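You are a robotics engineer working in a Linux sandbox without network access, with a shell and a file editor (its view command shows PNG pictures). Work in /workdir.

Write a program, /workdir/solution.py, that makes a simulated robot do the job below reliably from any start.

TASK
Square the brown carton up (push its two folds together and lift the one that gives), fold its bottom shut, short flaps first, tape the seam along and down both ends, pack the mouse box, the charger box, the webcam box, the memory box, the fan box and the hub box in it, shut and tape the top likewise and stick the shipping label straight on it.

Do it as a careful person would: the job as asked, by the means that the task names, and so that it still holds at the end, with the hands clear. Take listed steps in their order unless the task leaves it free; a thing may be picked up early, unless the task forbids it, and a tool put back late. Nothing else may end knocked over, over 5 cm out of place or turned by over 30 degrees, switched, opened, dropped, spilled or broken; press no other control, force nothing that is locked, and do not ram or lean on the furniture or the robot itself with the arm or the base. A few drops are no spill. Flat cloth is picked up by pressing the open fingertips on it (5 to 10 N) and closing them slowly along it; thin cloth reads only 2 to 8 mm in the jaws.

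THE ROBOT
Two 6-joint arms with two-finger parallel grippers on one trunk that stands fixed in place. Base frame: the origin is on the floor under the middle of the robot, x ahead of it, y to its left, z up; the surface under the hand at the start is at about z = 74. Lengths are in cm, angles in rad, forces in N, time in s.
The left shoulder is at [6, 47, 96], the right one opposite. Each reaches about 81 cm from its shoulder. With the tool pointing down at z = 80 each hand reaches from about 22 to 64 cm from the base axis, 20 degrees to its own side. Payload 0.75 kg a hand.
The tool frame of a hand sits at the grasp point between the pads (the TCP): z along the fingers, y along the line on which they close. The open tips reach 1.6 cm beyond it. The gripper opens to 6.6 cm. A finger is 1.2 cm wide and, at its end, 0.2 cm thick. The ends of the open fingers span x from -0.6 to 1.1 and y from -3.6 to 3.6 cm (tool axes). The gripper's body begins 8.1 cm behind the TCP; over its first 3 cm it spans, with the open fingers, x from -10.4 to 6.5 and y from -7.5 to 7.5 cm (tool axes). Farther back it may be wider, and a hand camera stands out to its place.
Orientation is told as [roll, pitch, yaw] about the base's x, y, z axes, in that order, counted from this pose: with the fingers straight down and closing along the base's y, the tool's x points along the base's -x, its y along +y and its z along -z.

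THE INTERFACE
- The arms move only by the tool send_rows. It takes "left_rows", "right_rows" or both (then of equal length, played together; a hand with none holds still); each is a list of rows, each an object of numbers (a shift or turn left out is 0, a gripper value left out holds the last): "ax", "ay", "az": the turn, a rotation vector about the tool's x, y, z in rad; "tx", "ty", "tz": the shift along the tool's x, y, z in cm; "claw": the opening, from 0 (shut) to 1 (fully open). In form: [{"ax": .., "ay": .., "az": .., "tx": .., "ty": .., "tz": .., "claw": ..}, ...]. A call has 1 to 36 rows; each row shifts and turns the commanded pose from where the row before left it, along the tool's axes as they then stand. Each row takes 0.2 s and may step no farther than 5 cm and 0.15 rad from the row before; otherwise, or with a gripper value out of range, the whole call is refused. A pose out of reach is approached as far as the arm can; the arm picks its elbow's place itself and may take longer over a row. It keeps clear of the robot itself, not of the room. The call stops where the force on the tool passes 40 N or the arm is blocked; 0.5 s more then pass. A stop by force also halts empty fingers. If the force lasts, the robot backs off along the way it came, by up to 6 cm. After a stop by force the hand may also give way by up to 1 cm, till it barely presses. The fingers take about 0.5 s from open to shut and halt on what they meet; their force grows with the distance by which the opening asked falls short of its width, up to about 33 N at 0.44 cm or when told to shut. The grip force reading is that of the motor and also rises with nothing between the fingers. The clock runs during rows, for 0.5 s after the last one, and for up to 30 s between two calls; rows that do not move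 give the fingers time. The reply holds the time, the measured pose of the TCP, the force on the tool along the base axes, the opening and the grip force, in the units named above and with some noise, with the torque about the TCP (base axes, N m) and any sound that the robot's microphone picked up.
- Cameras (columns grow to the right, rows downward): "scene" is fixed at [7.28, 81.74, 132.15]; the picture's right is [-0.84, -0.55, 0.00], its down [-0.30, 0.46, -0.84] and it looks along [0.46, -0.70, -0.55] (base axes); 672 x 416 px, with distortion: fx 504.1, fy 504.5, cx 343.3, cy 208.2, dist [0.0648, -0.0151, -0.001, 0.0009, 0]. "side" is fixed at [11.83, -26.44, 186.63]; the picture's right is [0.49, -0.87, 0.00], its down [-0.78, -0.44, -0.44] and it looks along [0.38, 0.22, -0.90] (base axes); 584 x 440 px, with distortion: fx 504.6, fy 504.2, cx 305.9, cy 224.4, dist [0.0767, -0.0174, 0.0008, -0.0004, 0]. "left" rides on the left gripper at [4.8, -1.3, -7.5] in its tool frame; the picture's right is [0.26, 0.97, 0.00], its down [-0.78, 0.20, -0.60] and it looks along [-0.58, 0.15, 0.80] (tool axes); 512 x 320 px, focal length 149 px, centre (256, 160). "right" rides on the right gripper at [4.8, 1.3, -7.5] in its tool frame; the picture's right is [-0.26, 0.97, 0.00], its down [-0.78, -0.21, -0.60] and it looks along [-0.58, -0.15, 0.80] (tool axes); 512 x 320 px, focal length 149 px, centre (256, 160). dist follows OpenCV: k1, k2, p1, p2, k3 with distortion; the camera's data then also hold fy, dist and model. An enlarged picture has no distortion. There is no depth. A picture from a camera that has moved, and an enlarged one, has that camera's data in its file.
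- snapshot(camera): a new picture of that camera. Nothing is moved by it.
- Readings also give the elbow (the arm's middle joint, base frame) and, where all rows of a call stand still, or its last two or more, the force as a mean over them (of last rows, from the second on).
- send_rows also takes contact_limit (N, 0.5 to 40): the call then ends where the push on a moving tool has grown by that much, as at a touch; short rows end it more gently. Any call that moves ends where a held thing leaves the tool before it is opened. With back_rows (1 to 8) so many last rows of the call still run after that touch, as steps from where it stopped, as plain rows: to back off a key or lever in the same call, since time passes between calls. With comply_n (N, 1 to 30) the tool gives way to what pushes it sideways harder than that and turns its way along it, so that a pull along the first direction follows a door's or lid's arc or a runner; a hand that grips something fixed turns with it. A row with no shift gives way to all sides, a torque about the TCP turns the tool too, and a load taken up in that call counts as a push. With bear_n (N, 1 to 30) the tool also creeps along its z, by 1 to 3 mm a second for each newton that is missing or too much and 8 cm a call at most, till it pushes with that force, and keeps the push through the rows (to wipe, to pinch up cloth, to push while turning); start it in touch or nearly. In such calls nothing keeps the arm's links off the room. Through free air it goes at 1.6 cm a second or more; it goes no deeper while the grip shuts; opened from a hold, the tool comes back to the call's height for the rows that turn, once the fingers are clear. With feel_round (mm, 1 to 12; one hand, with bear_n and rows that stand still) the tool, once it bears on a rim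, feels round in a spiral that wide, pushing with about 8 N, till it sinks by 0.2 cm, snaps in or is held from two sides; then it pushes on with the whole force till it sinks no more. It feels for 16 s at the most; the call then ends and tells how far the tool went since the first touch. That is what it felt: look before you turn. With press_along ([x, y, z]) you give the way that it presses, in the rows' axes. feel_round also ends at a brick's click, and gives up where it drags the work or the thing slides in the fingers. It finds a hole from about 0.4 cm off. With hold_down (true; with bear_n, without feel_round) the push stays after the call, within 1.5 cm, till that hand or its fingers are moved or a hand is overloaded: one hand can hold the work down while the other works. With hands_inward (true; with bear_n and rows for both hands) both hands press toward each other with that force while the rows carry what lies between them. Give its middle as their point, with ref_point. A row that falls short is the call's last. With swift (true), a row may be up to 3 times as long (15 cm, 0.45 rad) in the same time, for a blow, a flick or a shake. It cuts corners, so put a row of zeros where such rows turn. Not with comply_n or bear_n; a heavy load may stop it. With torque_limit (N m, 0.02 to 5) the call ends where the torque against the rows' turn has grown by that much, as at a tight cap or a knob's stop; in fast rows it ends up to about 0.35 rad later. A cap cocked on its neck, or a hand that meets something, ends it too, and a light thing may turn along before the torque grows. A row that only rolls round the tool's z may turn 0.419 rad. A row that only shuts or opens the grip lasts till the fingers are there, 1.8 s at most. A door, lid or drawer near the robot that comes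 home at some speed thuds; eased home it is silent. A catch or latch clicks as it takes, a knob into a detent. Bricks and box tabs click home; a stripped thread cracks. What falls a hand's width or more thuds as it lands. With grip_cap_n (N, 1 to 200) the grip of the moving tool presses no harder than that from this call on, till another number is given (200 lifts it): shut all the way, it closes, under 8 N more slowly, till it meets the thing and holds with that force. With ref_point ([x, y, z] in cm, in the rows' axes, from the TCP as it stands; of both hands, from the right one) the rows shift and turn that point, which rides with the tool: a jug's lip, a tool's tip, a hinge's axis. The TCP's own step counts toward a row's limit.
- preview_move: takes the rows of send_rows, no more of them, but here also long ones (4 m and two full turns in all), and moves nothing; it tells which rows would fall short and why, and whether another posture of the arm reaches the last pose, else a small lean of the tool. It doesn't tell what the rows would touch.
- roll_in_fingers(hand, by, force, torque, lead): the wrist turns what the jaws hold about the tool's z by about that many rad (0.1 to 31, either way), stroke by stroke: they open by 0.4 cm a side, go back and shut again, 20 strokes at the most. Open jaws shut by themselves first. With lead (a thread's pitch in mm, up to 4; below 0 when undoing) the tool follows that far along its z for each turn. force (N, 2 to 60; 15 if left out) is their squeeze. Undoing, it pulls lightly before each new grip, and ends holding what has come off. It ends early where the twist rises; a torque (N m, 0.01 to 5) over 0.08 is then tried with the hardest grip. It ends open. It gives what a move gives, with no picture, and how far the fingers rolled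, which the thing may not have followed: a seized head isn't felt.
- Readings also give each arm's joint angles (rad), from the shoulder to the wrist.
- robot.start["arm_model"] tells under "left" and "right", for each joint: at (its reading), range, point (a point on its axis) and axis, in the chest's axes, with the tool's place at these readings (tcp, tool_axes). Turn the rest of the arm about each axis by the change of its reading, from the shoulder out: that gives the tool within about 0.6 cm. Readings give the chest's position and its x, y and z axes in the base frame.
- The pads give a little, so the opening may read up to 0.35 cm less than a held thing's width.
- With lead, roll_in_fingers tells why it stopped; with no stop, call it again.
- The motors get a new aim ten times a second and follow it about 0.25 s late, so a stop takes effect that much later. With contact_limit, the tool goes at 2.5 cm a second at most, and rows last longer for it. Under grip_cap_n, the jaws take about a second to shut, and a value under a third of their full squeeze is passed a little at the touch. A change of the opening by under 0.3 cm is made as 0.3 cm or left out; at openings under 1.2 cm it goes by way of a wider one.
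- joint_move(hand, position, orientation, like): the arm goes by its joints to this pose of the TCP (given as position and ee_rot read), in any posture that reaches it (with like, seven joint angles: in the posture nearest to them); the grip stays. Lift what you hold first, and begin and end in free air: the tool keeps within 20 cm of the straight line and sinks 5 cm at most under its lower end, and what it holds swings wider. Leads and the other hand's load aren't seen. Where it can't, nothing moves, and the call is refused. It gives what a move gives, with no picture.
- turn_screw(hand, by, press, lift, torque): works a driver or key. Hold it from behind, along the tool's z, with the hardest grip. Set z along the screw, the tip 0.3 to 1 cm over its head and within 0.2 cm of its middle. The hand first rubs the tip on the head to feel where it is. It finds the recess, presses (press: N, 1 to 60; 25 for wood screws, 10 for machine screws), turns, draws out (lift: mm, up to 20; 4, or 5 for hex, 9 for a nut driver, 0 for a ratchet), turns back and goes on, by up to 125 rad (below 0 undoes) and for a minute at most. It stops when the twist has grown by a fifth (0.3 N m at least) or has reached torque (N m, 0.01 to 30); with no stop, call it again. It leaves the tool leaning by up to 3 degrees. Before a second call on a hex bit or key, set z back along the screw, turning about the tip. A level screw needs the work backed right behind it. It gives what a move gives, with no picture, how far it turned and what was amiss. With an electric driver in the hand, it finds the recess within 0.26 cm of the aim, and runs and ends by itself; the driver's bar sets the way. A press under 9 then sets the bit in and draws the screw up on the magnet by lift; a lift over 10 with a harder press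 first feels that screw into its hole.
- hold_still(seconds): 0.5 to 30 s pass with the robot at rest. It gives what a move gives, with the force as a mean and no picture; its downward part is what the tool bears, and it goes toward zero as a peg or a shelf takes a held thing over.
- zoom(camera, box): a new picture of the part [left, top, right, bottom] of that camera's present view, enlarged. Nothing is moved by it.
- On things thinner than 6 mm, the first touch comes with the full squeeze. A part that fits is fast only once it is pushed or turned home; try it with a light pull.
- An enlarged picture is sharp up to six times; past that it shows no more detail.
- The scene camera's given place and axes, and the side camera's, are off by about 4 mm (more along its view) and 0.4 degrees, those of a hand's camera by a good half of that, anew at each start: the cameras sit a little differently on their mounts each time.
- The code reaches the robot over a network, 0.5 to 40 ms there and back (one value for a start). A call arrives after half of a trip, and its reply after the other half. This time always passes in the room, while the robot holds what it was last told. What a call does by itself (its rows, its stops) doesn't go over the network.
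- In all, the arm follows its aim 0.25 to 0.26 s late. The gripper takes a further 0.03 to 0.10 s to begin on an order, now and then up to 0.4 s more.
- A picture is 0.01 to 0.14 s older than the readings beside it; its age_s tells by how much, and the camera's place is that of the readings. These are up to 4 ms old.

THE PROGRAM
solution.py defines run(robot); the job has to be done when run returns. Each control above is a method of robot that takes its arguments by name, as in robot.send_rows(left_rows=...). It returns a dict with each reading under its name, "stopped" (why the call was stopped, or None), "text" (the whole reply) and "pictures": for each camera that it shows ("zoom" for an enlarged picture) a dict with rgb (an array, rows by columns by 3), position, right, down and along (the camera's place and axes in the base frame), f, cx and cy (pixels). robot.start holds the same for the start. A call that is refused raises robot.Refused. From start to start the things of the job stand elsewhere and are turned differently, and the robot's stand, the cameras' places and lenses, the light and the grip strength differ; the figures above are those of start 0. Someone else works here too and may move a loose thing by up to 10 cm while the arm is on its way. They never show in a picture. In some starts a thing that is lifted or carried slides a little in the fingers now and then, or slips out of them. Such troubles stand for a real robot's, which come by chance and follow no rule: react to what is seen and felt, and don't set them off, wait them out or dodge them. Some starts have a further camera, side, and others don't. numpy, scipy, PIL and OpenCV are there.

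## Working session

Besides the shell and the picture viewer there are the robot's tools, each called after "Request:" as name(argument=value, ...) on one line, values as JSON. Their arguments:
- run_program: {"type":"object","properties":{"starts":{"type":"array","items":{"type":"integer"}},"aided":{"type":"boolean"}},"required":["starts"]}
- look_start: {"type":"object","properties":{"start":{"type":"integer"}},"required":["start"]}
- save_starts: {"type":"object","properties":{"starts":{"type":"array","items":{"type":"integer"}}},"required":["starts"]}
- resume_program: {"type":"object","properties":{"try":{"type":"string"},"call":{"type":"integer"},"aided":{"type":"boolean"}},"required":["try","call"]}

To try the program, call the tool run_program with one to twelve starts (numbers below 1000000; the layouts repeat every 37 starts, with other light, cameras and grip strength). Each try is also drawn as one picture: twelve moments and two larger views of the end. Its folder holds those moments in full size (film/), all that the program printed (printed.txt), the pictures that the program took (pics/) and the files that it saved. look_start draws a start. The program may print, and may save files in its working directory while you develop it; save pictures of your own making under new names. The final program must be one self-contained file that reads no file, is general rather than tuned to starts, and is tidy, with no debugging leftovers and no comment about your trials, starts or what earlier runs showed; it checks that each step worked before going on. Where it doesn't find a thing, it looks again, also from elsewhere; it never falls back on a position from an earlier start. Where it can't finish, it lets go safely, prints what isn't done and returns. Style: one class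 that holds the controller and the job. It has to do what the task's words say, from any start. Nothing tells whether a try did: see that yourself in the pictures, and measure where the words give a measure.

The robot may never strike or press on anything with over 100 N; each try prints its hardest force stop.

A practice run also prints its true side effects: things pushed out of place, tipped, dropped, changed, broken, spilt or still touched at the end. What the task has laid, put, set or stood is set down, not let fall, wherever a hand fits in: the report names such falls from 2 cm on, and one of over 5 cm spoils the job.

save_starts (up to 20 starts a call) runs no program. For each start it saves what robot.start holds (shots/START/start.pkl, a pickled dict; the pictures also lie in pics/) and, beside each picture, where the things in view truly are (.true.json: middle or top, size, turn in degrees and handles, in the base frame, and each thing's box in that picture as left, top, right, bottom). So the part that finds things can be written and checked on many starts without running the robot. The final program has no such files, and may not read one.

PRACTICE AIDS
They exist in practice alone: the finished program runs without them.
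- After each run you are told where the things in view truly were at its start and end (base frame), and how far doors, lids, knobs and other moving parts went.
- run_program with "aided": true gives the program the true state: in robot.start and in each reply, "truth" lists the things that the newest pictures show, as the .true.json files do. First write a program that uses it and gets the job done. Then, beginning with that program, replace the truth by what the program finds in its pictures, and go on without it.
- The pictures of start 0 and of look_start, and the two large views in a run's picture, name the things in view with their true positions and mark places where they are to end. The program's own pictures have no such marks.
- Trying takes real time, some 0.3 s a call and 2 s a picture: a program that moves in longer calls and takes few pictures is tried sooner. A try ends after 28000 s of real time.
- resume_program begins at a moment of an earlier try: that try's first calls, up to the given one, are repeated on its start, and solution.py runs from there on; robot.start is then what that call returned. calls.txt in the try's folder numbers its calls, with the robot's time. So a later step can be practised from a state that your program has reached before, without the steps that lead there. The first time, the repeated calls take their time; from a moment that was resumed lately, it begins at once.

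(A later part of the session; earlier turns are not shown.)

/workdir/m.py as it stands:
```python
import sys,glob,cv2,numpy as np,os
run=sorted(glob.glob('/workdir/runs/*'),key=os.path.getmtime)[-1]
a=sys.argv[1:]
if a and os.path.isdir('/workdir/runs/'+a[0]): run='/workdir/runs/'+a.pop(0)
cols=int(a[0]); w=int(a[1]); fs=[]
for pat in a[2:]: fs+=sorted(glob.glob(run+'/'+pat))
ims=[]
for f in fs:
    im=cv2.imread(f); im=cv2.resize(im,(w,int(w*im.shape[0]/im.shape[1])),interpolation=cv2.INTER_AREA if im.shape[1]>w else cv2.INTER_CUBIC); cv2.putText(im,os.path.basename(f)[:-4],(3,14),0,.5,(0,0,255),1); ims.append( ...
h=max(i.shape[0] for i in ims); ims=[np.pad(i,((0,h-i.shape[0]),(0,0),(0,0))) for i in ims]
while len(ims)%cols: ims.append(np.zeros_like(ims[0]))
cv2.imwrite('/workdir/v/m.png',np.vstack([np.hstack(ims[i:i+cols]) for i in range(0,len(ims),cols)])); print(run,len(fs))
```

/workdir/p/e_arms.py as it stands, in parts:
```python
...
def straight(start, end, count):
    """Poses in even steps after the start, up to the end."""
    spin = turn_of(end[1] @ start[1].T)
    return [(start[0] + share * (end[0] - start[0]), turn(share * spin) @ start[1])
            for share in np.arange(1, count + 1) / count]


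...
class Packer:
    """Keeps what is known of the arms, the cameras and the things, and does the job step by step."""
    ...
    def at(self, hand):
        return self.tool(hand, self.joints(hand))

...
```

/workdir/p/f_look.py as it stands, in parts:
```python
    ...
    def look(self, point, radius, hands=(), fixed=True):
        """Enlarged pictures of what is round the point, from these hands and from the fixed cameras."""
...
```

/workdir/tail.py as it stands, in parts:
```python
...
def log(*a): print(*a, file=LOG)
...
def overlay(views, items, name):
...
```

View /workdir/v/m.png

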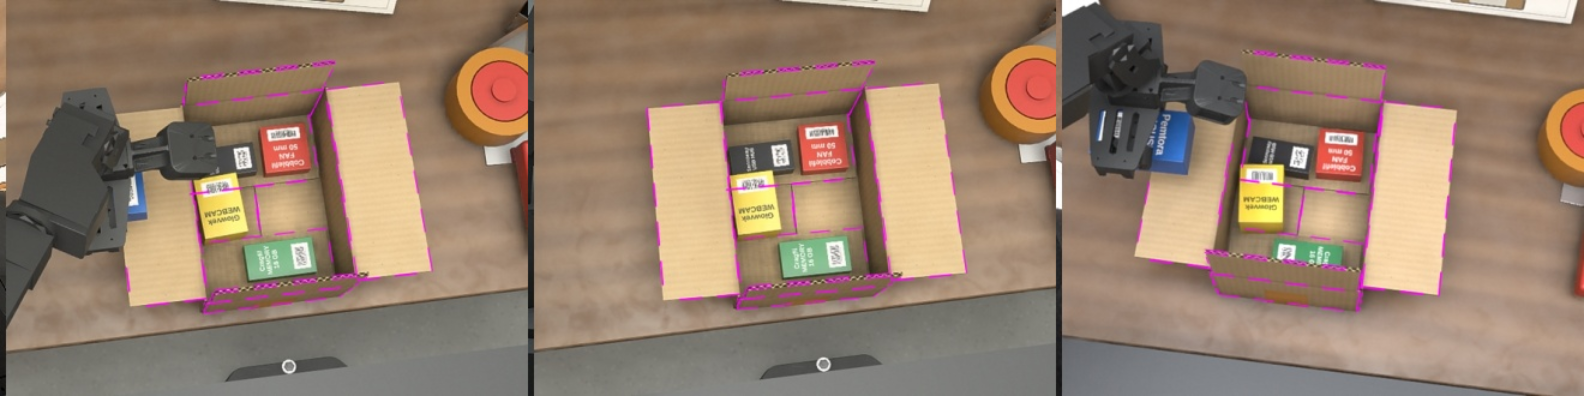

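```bash
cd /workdir && cat > x/mouse.py <<'EOF'
om=s.move
def mv(goals,speed=15.,frame=(np.zeros(3),np.eye(3))):
    if speed==4 and len(goals.get(LEFT,()))==2:
        a,g=goals[LEFT]
        for p in [a]+straight(a,g,5):
            om({LEFT:[p]},speed,frame)
            overlay(Packer.look(s,s.at(LEFT)[0],11,[LEFT]),[],'f%04d_film'%s.robot.n)
            log('   T',{k:(v['centre'],v['yaw'],v.get('tilt')) for k,v in s.robot.T.items() if k.split()[0] in ('mouse','webcam','hub','fan','memory')})
        raise SystemExit
    om(goals,speed,frame)
s.move=mv
EOF
./build run=099_start214 from=12 pre=mouse; python3 m.py 099_start252 1 1300 f0714_gun.jpg f0718_carton.jpg
```

```text
resume 099_start214 call 522
/workdir/runs/099_start252 2
```

View /workdir/v/m.png

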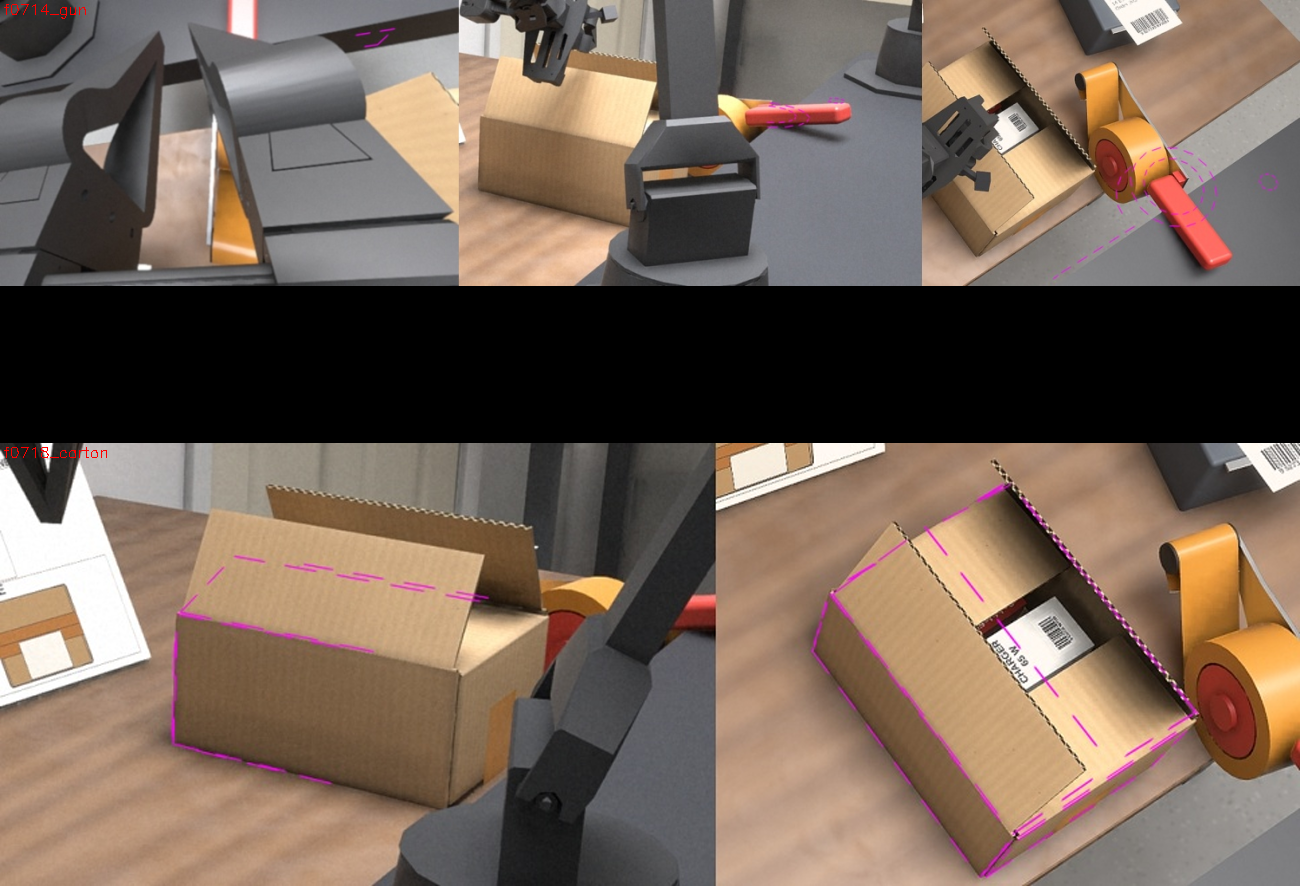

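```bash
cd /workdir && ls && wc -l p/*.py && cat build | head -80
```

```text
__pycache__
an1.py
an1b.py
an2.py
an3.py
an4.py
an5.py
build
cal.py
cal2.py
cal3.py
camerr.py
des2.py
design.py
dev.py
dry.py
dry2.py
dryall
gg.py
grasp.py
job.py
joints.txt
kin.py
lay.py
lays.py
lg
lib0.py
ln
log.txt
m.py
mkx.py
mont.py
off.py
ortho.py
p
pic.py
pics
px
reach.py
runs
s_flap.py
s_tape.py
s_turn.py
shots
sl
sm
solution.py
st
start0
sub.py
t1.py
t2.py
t_cal.py
t_col.py
t_sur.py
t_tab.py
tail.py
tl
tm
tr.py
tr2.py
v
ver.py
x
   249 p/a_geo.py
    77 p/b_things.py
   344 p/c_see.py
   156 p/d_poses.py
   293 p/e_arms.py
   184 p/f_look.py
   799 p/g_job.py
  2102 total
#!/usr/bin/env python3
"""./build [final] [run=069_start4 from=3] [to=5] [keep=1] [stop=N] [pre=code]"""
import sys,glob,pickle,re
src=''.join(open(f).read().rstrip('\n')+'\n\n\n' for f in sorted(glob.glob('/workdir/p/[a-z]_*.py')))
src=re.sub(r'\n\n\n(    # -----)',r'\n\n\1',src).rstrip('\n')+'\n'
O={}
for a in sys.argv[1:]:
    k,_,v=a.partition('='); O[k]=int(v) if v.isdigit() else v
if 'final' not in O:
    if 'run' in O:
        O['state']='/workdir/runs/%s/s%d.pkl'%(O['run'],O['from']); print('resume',O['run'],'call',pickle.load(open(O['state'],'rb'))[1])
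    if 'tries' in O: src=re.sub(r'RETRIES = \d+','RETRIES = %d'%O['tries'],src)
    src+=open('/workdir/tail.py').read()+'OPT = %r\n'%O
compile(src,'solution.py','exec'); open('/workdir/solution.py','w').write(src)
```

```bash
cd /workdir && cat p/g_job.py
```

```text
    # ------------------------------------------------------------ the boxes

    def lay_out_work(self):
        """Chooses the places where the carton is opened, stood up, taped and packed, clear of the tape gun.

        If the gun lies too far left for the arm to hold it out over the carton, it is to move over a little.
        """
        gun, feeder = self.things['gun'], solids_of(self.things['feeder'])
        solids = solids_of(gun)
        edge = corners(solids)[..., 1].max()
        shift = np.clip(edge + 16, 0, min(3.8, gap_between(lattice(solids, 1), feeder) - 1)) if edge > -14.5 else 0
        self.gun_home, edge = shifted(gun.pose, -shift * ACROSS), edge - shift
        self.stand_place, self.tape_place = vec(38.3, max(0, edge + 16), 0), vec(37.6, max(-6, edge + 10), 0)
        self.packing_place = vec(37.5, np.clip(edge + 24, 6, 9.5), 0)
        for y in max(9, edge + 31) + np.arange(10):
            self.flat_place = vec(44.3, y, TABLE), turn(UP * np.radians(-100))
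            hand = hand_points(compose(self.flat_place, at_fold(-1, 28.5, .1, .55)), FULL_OPENING)
            if gap_between(hand + shift * ACROSS, solids) > 1:
                break

    def work_room(self):
        """The room that the carton and the left hand need."""
        y = self.flat_place[0][1]
        return np.array([block((0, -90, 70), (110, max(27, y + 16), 99)), block((0, 0, 77), (110, y + 19, 99)),
                         block((28, 0, 78), (44, 47, 99))])

    def room_for(self, hand, pose, opening, others, spare=.8):
        """How much room the hand has at a box, up to 1 cm; below zero if it cannot get there with reach to spare."""
        farther = shifted(pose, spare * unit(pose[0] - SHOULDER[hand]))
        if self.posture(hand, [shifted(farther, 7 * UP), farther, pose]) is None:
            return -1
        points = hand_points(pose, opening)
        return min(1, gap_between(points, np.vstack([PLATFORM, others])),
                   points[-len(BODY_POINTS):, 2].min() - TABLE - .5)

    def best_grasp(self, hand, name):
        """The cost, the pose in the box's axes and the opening of the best way to take a box."""
        item, size, others, best = self.things[name], BOXES[name], self.solids(name), (9, None, None)
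        for lean, flip in itertools.product(LEANS, range(4)):
            if awkwardness(lean) >= best[0]:
                break
            for shift in {0, -np.sign(lean[0]) * (size[flip % 2] / 2 - 1.6)}:
                way = gripping(size, flip, .5, shift, *lean)
                room = self.room_for(hand, compose(item.pose, way[0]), way[1], others) if way else -1
                cost = awkwardness(lean) + .02 * abs(shift) + 2 * (1 - room)
                if room > .1 and cost < best[0]:
                    best = cost, *way
        return best

    def packing_grasp(self, name, things):
        """The box's pose, turned so that it can be taken for packing, and how it is taken; None if it cannot."""
        plan, size, names = PACKING[name], BOXES[name], list(PACKING)
        grasp, opening = gripping(size, 2, plan.lift, plan.shift)
        others = np.vstack([solids_of(things[other]) for other in names[names.index(name) + 1:] + ['carton']])
        poses = [compose(things[name].pose, (0 * UP, turn(UP * SQUARE * flip)))
                 for flip in range(0, 4, 1 if size[0] == size[1] else 2)]
        rooms = [self.room_for(LEFT, compose(pose, grasp), opening, others) for pose in poses]
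        return (poses[np.argmax(rooms)], grasp, opening) if max(rooms) > .4 else None

    def in_the_way(self, name):
        points = lattice(solids_of(self.things[name]), 2)
        return gap_between(points, self.work_room()) < 0 or not self.packing_grasp(name, self.things)

    def free_places(self, name):
        """Poses on the table where the box is out of the way and can be taken for packing."""
        size, found = BOXES[name], []
        others = np.vstack([self.solids(name), grown(self.work_room(), -.7)])
        places = grid(vec(46, 48, TABLE + size[2] / 2), 13.5, 18, 1.5).reshape(-1, 3)
        off_wood = np.clip(places[:, 1] + 6 - self.wood_end, 0, 6) * (3 if name == 'charger' else .3)
        for yaw in np.radians(np.arange(0, 180, 30)):
            points = lattice(solids_of(thing(name, 0 * UP, yaw)), 2.5)
            gaps = distances((places[:, None] + points).reshape(-1, 3), others).min(0).reshape(len(places), -1).min(1)
            costs = np.abs(gaps - 2.8) - .04 * np.minimum(places[:, 1], 54) + off_wood
            found += [(cost, place, yaw) for cost, gap, place in zip(costs, gaps, places) if gap > 1.5]
        settled = [other for other in BOXES if other != name and other in self.things and not self.in_the_way(other)]
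        for _, place, yaw in sorted(found, key=lambda entry: entry[0]):
            things = {**self.things, name: thing(name, place, yaw)}
            if all(self.packing_grasp(other, things) for other in [name] + settled):
                yield from ((place, turn(UP * angle)) for angle in (yaw, yaw + np.pi))

    def handover_places(self, name):
        """Poses on top of the flat carton where the left hand can take over a box from the right one."""
        carton = self.things['carton'].pose
        places = [compose(carton, (vec(u, v, 1.15 + BOXES[name][2] / 2), np.eye(3)))[0] for u in range(0, 17, 2)
                  for v in (-4, 0, 4)]
        for place in sorted(places, key=lambda place: norm(place[:2] - (40, 4))):
            yield from ((place, turn(UP * yaw)) for yaw in np.radians(np.arange(0, 360, 30)))

    def take_box(self, hand, name, grasp, opening):
        frame = self.close_in(hand, name, grasp, opening, 3)
        if self.room_for(hand, compose(frame, grasp), opening, self.solids(name), 0) < -.1:
            raise RuntimeError(f'there is no room for the fingers at the {name} box')
        self.move({hand: [grasp]}, 6, frame)
        if norm(self.lag(hand)) > 1.2:
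            raise RuntimeError(f'the fingers do not get round the {name} box')
        self.grip(hand, 0)
        place, axes = compose(inverse(self.at(hand)), frame)
        across = np.abs(axes[1, :2]).argmax()
        if abs(self.width(hand) + .1 - BOXES[name][across]) > .45:
            raise RuntimeError(f'the {name} box is not in the fingers')
        aligned = turn(np.cross(axes[:, across], ACROSS * np.sign(axes[1, across]))) @ axes
        self.things[name].pose = compose(self.at(hand), (place * (1, 0, 1), aligned))
        self.hold(hand, name, 1.)
        self.move({hand: [shifted(self.aim(hand), 7 * UP)]}, 12)

    def set_box_down(self, hand):
        """Sets the held box down out of the way, or within the reach of the left hand."""
        name = self.arm[hand].held
        opening, others = min(FULL_OPENING, self.width(hand) + 1.5), self.solids(name)
        for place in self.free_places(name) if hand == LEFT else self.handover_places(name):
            pose = self.holding(hand, place)
            if self.room_for(hand, pose, opening, others) > .3:
                break
        else:
            raise RuntimeError(f'there is no free place for the {name} box')
        self.approach(hand, [shifted(pose, 7 * UP), pose])
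        self.move({hand: [shifted(pose, 2 * UP)]}, 10)
        self.settle(hand, within=.3)
        self.move({hand: [pose]}, 4)
        self.release(hand, opening)
        self.things[name].pose = place
        self.move({hand: [shifted(pose, 7 * UP)]}, 12)
        self.find(name, [hand])

    def move_box(self, names):
        """Moves the one of these boxes that is easiest to take."""
        for hand in HANDS:
            name, (_, grasp, opening) = min(((name, self.best_grasp(hand, name)) for name in names),
                                            key=lambda entry: entry[1][0])
            if grasp:
                self.park(*(other for other in HANDS if other != hand))
                self.take_box(hand, name, grasp, opening)
                return self.set_box_down(hand)
        raise RuntimeError(f'neither hand can take the {names[0]} box')

    def make_room(self):
        for _ in range(2 * len(BOXES)):
            names = [name for name in BOXES if self.in_the_way(name)]
            if not names:
                return self.slide_gun_home()
            self.move_box(names)
        raise RuntimeError('the boxes are still in the way')

    def in_carton(self, name):
        place = compose(inverse(self.things['carton'].pose), self.things[name].pose)[0]
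        return (np.abs(place) < (HALF_LENGTH, HALF_WIDTH, SHORT_HINGE - 1)).all()

    def pack(self, name):
        """Sets a box down in the carton. One that has fallen in is set down anew if the fingers can get at it."""
        plan = PACKING[name]
        self.park(RIGHT)
        if not self.packing_grasp(name, self.things):
            if self.in_carton(name) and not self.best_grasp(LEFT, name)[1]:
                del self.things[name]
                return
            self.move_box([name])
        self.things[name].pose, grasp, opening = self.packing_grasp(name, self.things)
        self.take_box(LEFT, name, grasp, opening)
        carton, planned = self.things['carton'].pose, compose(packed(name), grasp)
        height = CARRYING_HEIGHT - carton[0][2]
        over = lifted(shifted(planned, plan.aside * ACROSS), height)
        entry = vec(over[0][0] / 2, 19, height), over[1]
        self.approach(LEFT, [entry, over, planned], carton)
        carton = self.find('carton', [LEFT]).pose
        self.move({LEFT: [over]}, 15, carton)
        self.gauge(LEFT, vec(.7, .05, .7, .02, .15, .02))
        slid = self.arm[LEFT].grasp[0] - inverse(grasp)[0]
        if norm(slid) > 1.2 or norm(turn_of(self.arm[LEFT].grasp[1] @ grasp[1])) > .2:
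            raise RuntimeError(f'the {name} box has slid in the fingers')
        goal = shifted(planned, -planned[1] @ slid)
        above = shifted(goal, (5.6 if plan.aside else 4) * UP)
        self.move({LEFT: [shifted(above, plan.aside * ACROSS)]}, 10, carton)
        self.settle(LEFT, within=.15)
        self.move({LEFT: [above, goal]}, 4, carton)
        if self.lag(LEFT)[2] > 1.2:
            raise RuntimeError(f'the {name} box does not go down into the carton')
        self.release(LEFT, self.width(LEFT) + .9)
        lying = plan.place + (FLOOR + BOXES[name][2] / 2) * UP, turn(UP * heading(plan.way))
        self.things[name].pose = compose(carton, lying)
        if name == 'webcam':
            self.nudge_to_wall(goal, carton)
        self.move({LEFT: [lifted(goal, height)]}, 10, carton)
        self.check_packed(name)
        del self.things[name]
        self.move({LEFT: [entry]}, 15, carton)

    def nudge_to_wall(self, let_go, carton):
        """Pushes the box that was just let go up to the left wall, which leaves room for a long one beside it."""
        along = (let_go[0] + TIP * let_go[1][:, 2])[0]
        over, beside, pushed = ((vec(along, across, FLOOR + height) - TIP * let_go[1][:, 2], let_go[1])
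                                for across, height in ((.6, 7), (.6, 3.4), (3.1, 3.4)))
        self.move({LEFT: [shifted(let_go, 4 * UP), over]}, 10, carton)
        self.grip(LEFT, 0)
        self.settle(LEFT)
        self.move({LEFT: [beside, pushed, shifted(pushed, -ACROSS), over]}, 4, carton)

    def check_packed(self, name):
        item = self.things[name]
        views = self.look(item.pose[0], 9, [LEFT])
        if max(search(item, [view], [evidence(view, item, self.solids(name))], 2, [0])[1] for view in views) < .2:
            raise RuntimeError(f'the {name} box does not lie at its place in the carton')

    # ------------------------------------------------------------ squaring the carton up

    def touch(self, hand, frames):
        """A pose of the fingertips on the flat carton that they can keep while it slides through these poses."""
        middle, along = (0, range(-8, 3, 2)) if hand == LEFT else (22, range(20, 25, 2))
        for u, v in sorted(itertools.product(along, range(-10, 11, 2)), key=lambda at: np.hypot(at[0] - middle, at[1])):
            for lean in 0, .1:
                pose = fingertips(vec(u, v, 1.1), mix(-UP, SIDE[hand] * AHEAD, lean), -ACROSS)
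                run = [compose(frame, shifted(pose, rise * UP)) for frame in frames for rise in (5, 0)]
                if min(place[0] for place, _ in run) > min(31, frames[0][0][0]) and self.posture(hand, run) is not None:
                    return pose
        return None

    def drag_carton(self):
        """Slides the flat carton, under the fingertips, to where both hands have room at its folds."""
        for _ in range(5):
            start, end = self.things['carton'].pose, self.flat_place
            askew = norm(turn_of(start[1] @ end[1].T)) > .08
            if norm(start[0] - end[0]) < 1.5 and not askew:
                return
            between = start[0] + (end[0] - start[0]) * ACROSS, start[1]
            ways = [(HANDS, [between, end]), (HANDS, [(start[0], end[1])]),
                    ([LEFT], [between, (end[0] - 5 * AHEAD, start[1])])]
            for hands, frames in ways if askew else [([LEFT], [between, (end[0], start[1])])]:
                touches = {hand: self.touch(hand, [start] + frames) for hand in hands}
                if all(touches.values()):
                    break
            else:
                raise RuntimeError('the flat carton is out of reach')

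            def at(rise, *frames):
                return {hand: [compose(frame, shifted(pose, rise * UP)) for frame in frames]
                        for hand, pose in touches.items()}

            start = self.hover('carton', {hand: [shifted(pose, 5 * UP), pose] for hand, pose in touches.items()}, 3)
            self.move(at(1.5, start), 10)
            self.move(at(-.7, start), 3)
            self.move(at(-.7, *frames), 4)
            self.move(at(5, frames[-1]), 4)
            self.things['carton'].pose = frames[-1]
            self.find('carton', hands)
        raise RuntimeError('the flat carton does not come along')

    def break_open(self):
        """Pushes the two folds together and lifts the right one."""
        self.drag_carton()
        runs = {LEFT: [at_fold(1, -12.5, 7, .35), at_fold(1, -11, .2, .35)],
                RIGHT: [at_fold(-1, 28.5, 7, .55), at_fold(-1, 28.5, .1, .55), under_wall(75)]}
        frame = self.hover('carton', runs, FULL_OPENING)
        self.move({LEFT: [at_fold(1, -12.5, 1, .35)], RIGHT: [at_fold(-1, 28.5, 1, .55)]}, 8, frame)
        self.settle(*HANDS)
        self.move({LEFT: [at_fold(1, -12.3, .3, .35), at_fold(1, -11.2, .35, .35)],
                   RIGHT: [at_fold(-1, 28.1, .4, .55), at_fold(-1, 26.1, .45, .55)]}, 2, frame)
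        lift = [at_fold(-1, 25.2, 1.8, .55), at_fold(-1, 24.4, 3.6, .6), under_wall(18, 15.5, 2.2)]
        self.move({RIGHT: lift}, 2, frame)
        rise = (25, 15, 1.9), (35, 14.5, 1.3), (45, 14, .9), (55, 14, .6), (65, 14, .6), (78, 14, .6)
        self.move({LEFT: [at_fold(1, -11, 1 + angle / 78, max(.35, np.radians(angle - 38))) for angle, _, _ in rise],
< truncated lines 260-502 >
...GHT, 'gun', AT_HANDLE, 4.6, 5)
        if norm(frame[0] - left_at[0]) > 2.5:
            self.gun_home = frame
        self.move({RIGHT: [AT_HANDLE]}, 6, frame)
        self.settle(RIGHT, within=.3)
        self.grip(RIGHT, 0)
        self.handle_width = self.width(RIGHT)
        if abs(self.handle_width - 2.1) > .3:
            raise RuntimeError('the tape gun is not in the fingers')
        self.hold(RIGHT, 'gun', load)

    def let_go_of_gun(self):
        self.release(RIGHT, 4.6)
        self.things['gun'].pose = self.gun_home
        self.move({RIGHT: [shifted(self.aim(RIGHT), 12 * UP)]})
        self.find('gun', [RIGHT])

    def slide_gun_home(self):
        for _ in range(3):
            if apart(self.things['gun'].pose, self.gun_home) < 1:
                return
            self.grip_gun(0)
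            self.move_gun([self.gun_home], 4)
            self.let_go_of_gun()
        if apart(self.things['gun'].pose, self.gun_home) > 2:
            raise RuntimeError('the tape gun does not come to its place')

    def take_gun(self):
        """Takes the gun by its handle and rears it up, so that it hangs from the fingers."""
        self.grip_gun(4.4)
        self.move_gun(self.rearing_way(self.things['gun'].pose)[1:], 8)

    def move_gun(self, poses, speed, frame=(np.zeros(3), np.eye(3))):
        self.move({RIGHT: [self.holding(RIGHT, pose) for pose in poses]}, speed, frame)

    def gauge_gun(self, side=-1):
        """Looks how the gun sits.

        It has twisted away from the end that it last pressed on, by as much as the jaws have opened.
        """
        arm = self.arm[RIGHT]
        twist = np.interp(self.width(RIGHT) - self.handle_width, (0, .23, .45, .7, 1.1),
                          np.radians((0, 10, 17, 24, 32)))
        arm.grasp = compose((0 * UP, turn(UP * (-side * twist - heading(-arm.grasp[1][:, 0])))), arm.grasp)
        self.things['gun'].pose = compose(self.at(RIGHT), arm.grasp)
        self.gauge(RIGHT, vec(1, .15, .5, .04, .12, .04))

    def put_gun_back(self):
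        way = self.rearing_way(self.gun_home)[::-1]
        self.move_gun(way[:1], 10)
        self.gauge_gun()
        self.move_gun(way, 8)
        self.let_go_of_gun()

    def roll(self, speed, *steps):
        """Moves the hanging gun along the seam, as little askew as the wrist allows."""
        frame = self.things['carton'].pose
        for skew in np.arange(.05, .5, .02):
            tools = [self.holding(RIGHT, compose(frame, rolling(*step, skew))) for step in steps]
            to_spare = skew > .18 or backward(RIGHT, tools[-1], self.error[RIGHT], margin=.13) is not None
            if to_spare and self.track(RIGHT, filled([self.aim(RIGHT)] + tools)[1:], self.arm[RIGHT].wish):
                break
        self.move({RIGHT: tools}, speed)

    def roller_height(self):
        return compose(self.things['gun'].pose, (ROLLER, np.eye(3)))[0][2] - self.things['carton'].pose[0][2] - LID

    def feel_roller(self):
        """While the roller bears on the lid, learns how far the gun has slid through the fingers."""
        arm = self.arm[RIGHT]
        arm.grasp = compose(arm.grasp, ((self.roller_height() - 1.2) * AHEAD, np.eye(3)))

    def tape_end(self, side, tilt, torque):
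        """Rolls the tape up the far end (side 1) or down the near one.

        A straight grip gives way before the roller presses enough, so the hand turns on till the handle jams in it.
        """
        heights = [-4.6, -1.25] if side > 0 else [-1.25, -4.85]
        self.roll(6, (13.3 * side, -3.3 - .8 * side, tilt))
        self.settle(RIGHT, within=.35)
        free, inward = self.aim(RIGHT), -side * self.things['carton'].pose[1][:, 0]
        rest, twist = self.reading['right_torque'][1], 0
        self.move({RIGHT: [shifted(free, 1.4 * inward)]}, 5)
        for _ in range(3):
            rise = (self.aim(RIGHT)[0] - free[0]) * UP
            while (lacking := torque - side * (rest - self.reading['right_torque'][1])) > .06:
                twist += np.clip(.2 * lacking, .035, .15)
                if twist > .65:
                    raise RuntimeError('the roller finds no hold on the end of the carton')
                pressed = shifted(free, rise + (1.4 + twist) * inward)
                self.move({RIGHT: [compose(pressed, (0 * UP, turn(UP * side * twist)))]}, 5)
            self.gauge_gun(side)
            for height in heights:
                way = height - self.roller_height()
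                self.move({RIGHT: [shifted(self.aim(RIGHT), (way + np.clip(way, -.2, .2)) * UP)]}, 1.2)
            if len(re.findall(r'\brip\b', self.reading['text'])) >= 2:
                break
            heights, torque = [height + .2 * np.sign(height + 2.5) for height in heights], torque + .1
        self.move({RIGHT: [lifted(free, self.aim(RIGHT)[0][2] + 2.5 - side)]}, 6)
        self.gauge_gun(side)

    def check_tape(self):
        """Makes sure that the seam and both ends are more orange than the card beside them.

        The tape glares in some views, so the best view of each place counts.
        """
        frame, solids = self.things['carton'].pose, self.solids()
        path = [((side * 11.4, 0, LID - down), side * AHEAD) for side in (1, -1) for down in (1.2, 2.7, 4.3)]
        path += [((along, 0, LID + .1), UP) for along in np.linspace(-9, 9, 11)]
        middles, normals = np.transpose(path, (1, 0, 2)) @ frame[1].T
        points = frame[0] + middles[:, None] + np.outer((-1.2, 1.2, -5, 5), frame[1][:, 1])
        self.park(LEFT)
        far, near = ([(side * out, across, LID + rise) for out in (23, 19) for across in (-8, -12, -16)
                      for rise in (4, 8, 12, 16)]
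                     for side in (1, -1))
        above = [(along, across, LID + rise) for rise in (16, 20) for across in (-13, -9) for along in (0, -5)]
        views = [view for eyes, point, radius in ((far, points[1], 8), (above, points[11], 13), (near, points[4], 8))
                 for view in self.peer(RIGHT, frame[0] + np.dot(eyes, frame[1].T), point.mean(0), radius)]
        self.park(RIGHT)
        excess = np.full(len(path), -9.)
        for view in views + self.look(frame[0] + LID * UP, 14):
            seen = in_sight(view, (points + .3 * normals[:, None]).reshape(-1, 3), solids).reshape(-1, 4)
            seen &= (unit(view.pose[0] - points) * normals[:, None]).sum(2) > .2
            saturation = np.ma.array(sample(balanced(view)[1], project(view, points)), mask=~seen)
            excess = np.maximum(excess, (saturation[:, :2].mean(1) - saturation[:, 2:].mean(1)).filled(-9))
        far_end, near_end, seam = excess[1:3].max(), excess[4:6].max(), np.median(excess[6:])
        if min(excess[excess > -9].min(initial=1), far_end, near_end, seam) < .05:
            raise RuntimeError('the tape does not run all along the seam and down both ends')

    def tape_seam(self):
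        """Runs the tape up the far end, along the seam and down the near end."""
        self.close_long_flaps()
        self.take_gun()
        self.roll(10, (13.3, 3, 10))
        self.gauge_gun()
        frame = self.find('carton').pose
        self.tape_end(1, 8, 1.1)
        self.roll(5, (13, 3, 10), (10, 3, 10))
        self.roll(2.5, (10, -.3, 10))
        self.feel_roller()
        self.roll(3, (10, -.6, 10), (5, -.6, 10))
        self.tape_on_seam = True
        self.move({LEFT: [leaning(1, vec(-2, across, LID + rise))
                          for across, rise in ((-1.3, 1.5), (5.5, 1.5), (5.5, -2))]}, 7, frame)
        self.roll(4, (-10.7, -.6, 10))
        self.feel_roller()
        self.roll(3, (-11, 1.5, 10), (-14, 1.5, 15))
        self.roll(8, (-14, .5, 35))
        self.tape_end(-1, 60, .87)
        self.roll(6, (-16, -2, 40), (-17, 9, 20))
        self.move({LEFT: [leaning(1, vec(-2, 16, LID + 8))]}, 15, frame)
        self.move_gun([shifted(rolling(-8, 12, -40), -16 * ACROSS)], 15, frame)
        self.put_gun_back()
        self.slide_gun_home()
        self.find('carton')
        self.check_tape()

    def peel_label(self):
        """Takes the label by its free end, with the hand swung so that it can go on to the carton."""
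        feeder = self.things['feeder'].pose
        onward = compose(inverse(feeder), self.things['carton'].pose)

        def way(swing):
            laying = [compose(onward, at_label(point, swing)) for point in LAYING]
            return [at_label(point, swing) for point in PEELING] + laying

        def merit(swing):
            """The hand needs room, and its wrist should not have to straighten."""
            run = [compose(feeder, pose) for pose in way(swing)]
            joints = self.posture(RIGHT, run)
            if joints is None:
                return -9
            bend = np.abs(self.track(RIGHT, filled(run), joints))[:, 4].min()
            room = gap_between(hand_points(run[1], 3), np.vstack([PLATFORM, self.solids('feeder')]))
            return min(1.5, room) + min(1, 4 * bend)

        self.park(LEFT)
        self.swing = max((-.5, .5, -.25, .25, -.75, .75, 0), key=merit)
        peel = way(self.swing)[:len(PEELING)]
        feeder = self.hover('feeder', {RIGHT: way(self.swing)}, 3)
        self.move({RIGHT: peel[1:2]}, 10, feeder)
        self.settle(RIGHT)
        self.move({RIGHT: peel[2:3]}, 5, feeder)
        self.settle(RIGHT, within=.15)
        self.grip(RIGHT, 0)
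        self.move({RIGHT: peel[3:]}, 3, feeder)
        left_behind = self.spot('feeder', self.things['feeder'], self.look(feeder[0], 12))
        if left_behind and left_behind.colour > .45:
            raise RuntimeError('the label is still on its feeder')

    def lay_label(self):
        """Lays the label beside the tape from its far edge on; the left hand holds it while the right one lets go."""
        frame = self.find('carton').pose
        lay = [at_label(point, self.swing) for point in LAYING]
        hold = [leaning(1, LABEL_EDGE + vec(-2.5, 1, rise), .7) for rise in (7, 2, -.8)]
        direct = filled([self.aim(RIGHT)] + [compose(frame, pose) for pose in lay])
        if not self.track(RIGHT, direct, self.arm[RIGHT].wish):
            self.approach(RIGHT, lay, frame)
        self.move({RIGHT: lay[:2]}, 10, frame)
        self.settle(RIGHT, within=.15)
        self.move({RIGHT: lay[2:]}, 3, frame)
        self.approach(LEFT, hold, frame, 0)
        self.move({LEFT: hold[1:]}, 5, frame)
        self.grip(RIGHT, 1.3)
        self.move({RIGHT: [shifted(lay[-1], way) for way in (vec(-3, 0, .3), vec(-5, 0, 8))]}, 4, frame)
        self.move({LEFT: hold[:1]}, 8, frame)
        self.park(LEFT)

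    def press_label(self):
        dabs = [fingertips(LABEL_EDGE + vec(along, 0, rise), mix(-UP, AHEAD, .5), -AHEAD)
                for along in np.linspace(-.7, -10.7, 9) for rise in (1, -.5, 1)]
        frame = self.hover('carton', {RIGHT: [shifted(dabs[0], 4 * UP)] + dabs}, 4)
        self.move({RIGHT: dabs[:1]}, 8, frame)
        self.move({RIGHT: dabs[1:]}, 3, frame)
        self.move({RIGHT: [shifted(dabs[-1], 6 * UP)]}, 8, frame)
        self.park(RIGHT)
        place, axes = compose(self.find('carton').pose, (LABEL_EDGE - LABEL[0] / 2 * AHEAD, np.eye(3)))
        label = self.spot('label', thing('label', place, axes=axes), self.look(place, 11))
        if not label or norm(turn_of(label.pose[1] @ axes.T)) > .15:
            raise RuntimeError('the label does not lie straight on the carton')

    # ------------------------------------------------------------ the whole job

    def steps(self):
        return [('find the things', self.survey),
                ('make room', self.make_room),
                ('square the carton up', self.square_up),
                ('stand it up', self.stand_up),
                ('fold the short bottom flaps', self.fold_bottom_short_flaps),
                ('shut and tape the bottom', self.tape_seam),
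                ('turn the carton over', self.turn_over),
                ('spread its long flaps', self.spread_long_flaps),
                *((f'pack the {name} box', functools.partial(self.pack, name)) for name in PACKING),
                ('fold the short top flaps', self.fold_top_short_flaps),
                ('push the carton to the tape gun', self.shove_to_tape_place),
                ('shut and tape the top', self.tape_seam),
                ('peel the label off', self.peel_label),
                ('lay it on the carton', self.lay_label),
                ('press it down', self.press_label),
                ('take the hands away', functools.partial(self.park, *HANDS))]

    def back_off(self, hand):
        """Stops pressing on what the hand may touch, and draws it back: along its fingers if it can, then upward."""
        if norm(self.lag(hand)) > .6:
            self.move({hand: [shifted(self.aim(hand), min(2 * norm(self.lag(hand)), 4) * unit(self.lag(hand)))]}, 6)
        for rise in 0, 4:
            pose = self.aim(hand)
            for way in rise * UP - 5 * pose[1][:, 2], 3 * UP - 3 * pose[1][:, 2], 5 * UP:
                if self.track(hand, straight(pose, shifted(pose, way), 4), self.arm[hand].wish):
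                    self.move({hand: [shifted(pose, way)]}, 6)
                    break

    def free_hand(self, hand):
        """Puts down what the hand holds, or looks where it has fallen, and draws the hand back."""
        name, width = self.arm[hand].held, self.width(hand)
        if name == 'gun' and width > 1.5:
            self.back_off(hand)
            return self.put_gun_back()
        if name in BOXES and width > 1.5:
            return self.set_box_down(hand)
        if name == 'carton' and width > .1:
            lowest = corners(solids_of(self.things[name]))[..., 2].min()
            self.move({hand: [shifted(self.aim(hand), (TABLE - lowest) * UP)]}, 4)
        if name or width > .1:
            self.release(hand, min(FULL_OPENING, width + 1.5))
        self.back_off(hand)
        if name not in (None, 'carton'):
            self.find_fallen(name, hand)

    def recover(self):
        """Takes the hands away, and looks at the carton anew."""
        for hand in LEFT, RIGHT:
            self.free_hand(hand)
        self.park(*HANDS)
        if 'carton' in self.things:
            flaps = () if self.tape_on_seam else range(1, 5)
            self.find('carton', loose=[0] if self.things['carton'].kind == 'lying' else flaps)

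    def attempt(self, *actions):
        """Whether the actions went through."""
        try:
            for action in actions:
                action()
        except Exception as trouble:
            print('Trouble:', trouble)
            return False
        return True

    def work(self):
        steps = self.steps()
        for done, (_, step) in enumerate(steps):
            if not self.attempt(step) and not any(self.attempt(self.recover, step) for _ in range(RETRIES)):
                self.attempt(self.recover)
                return print('Not done:', '; '.join(title for title, _ in steps[done:]))


def run(robot):
    Packer(robot).work()
```

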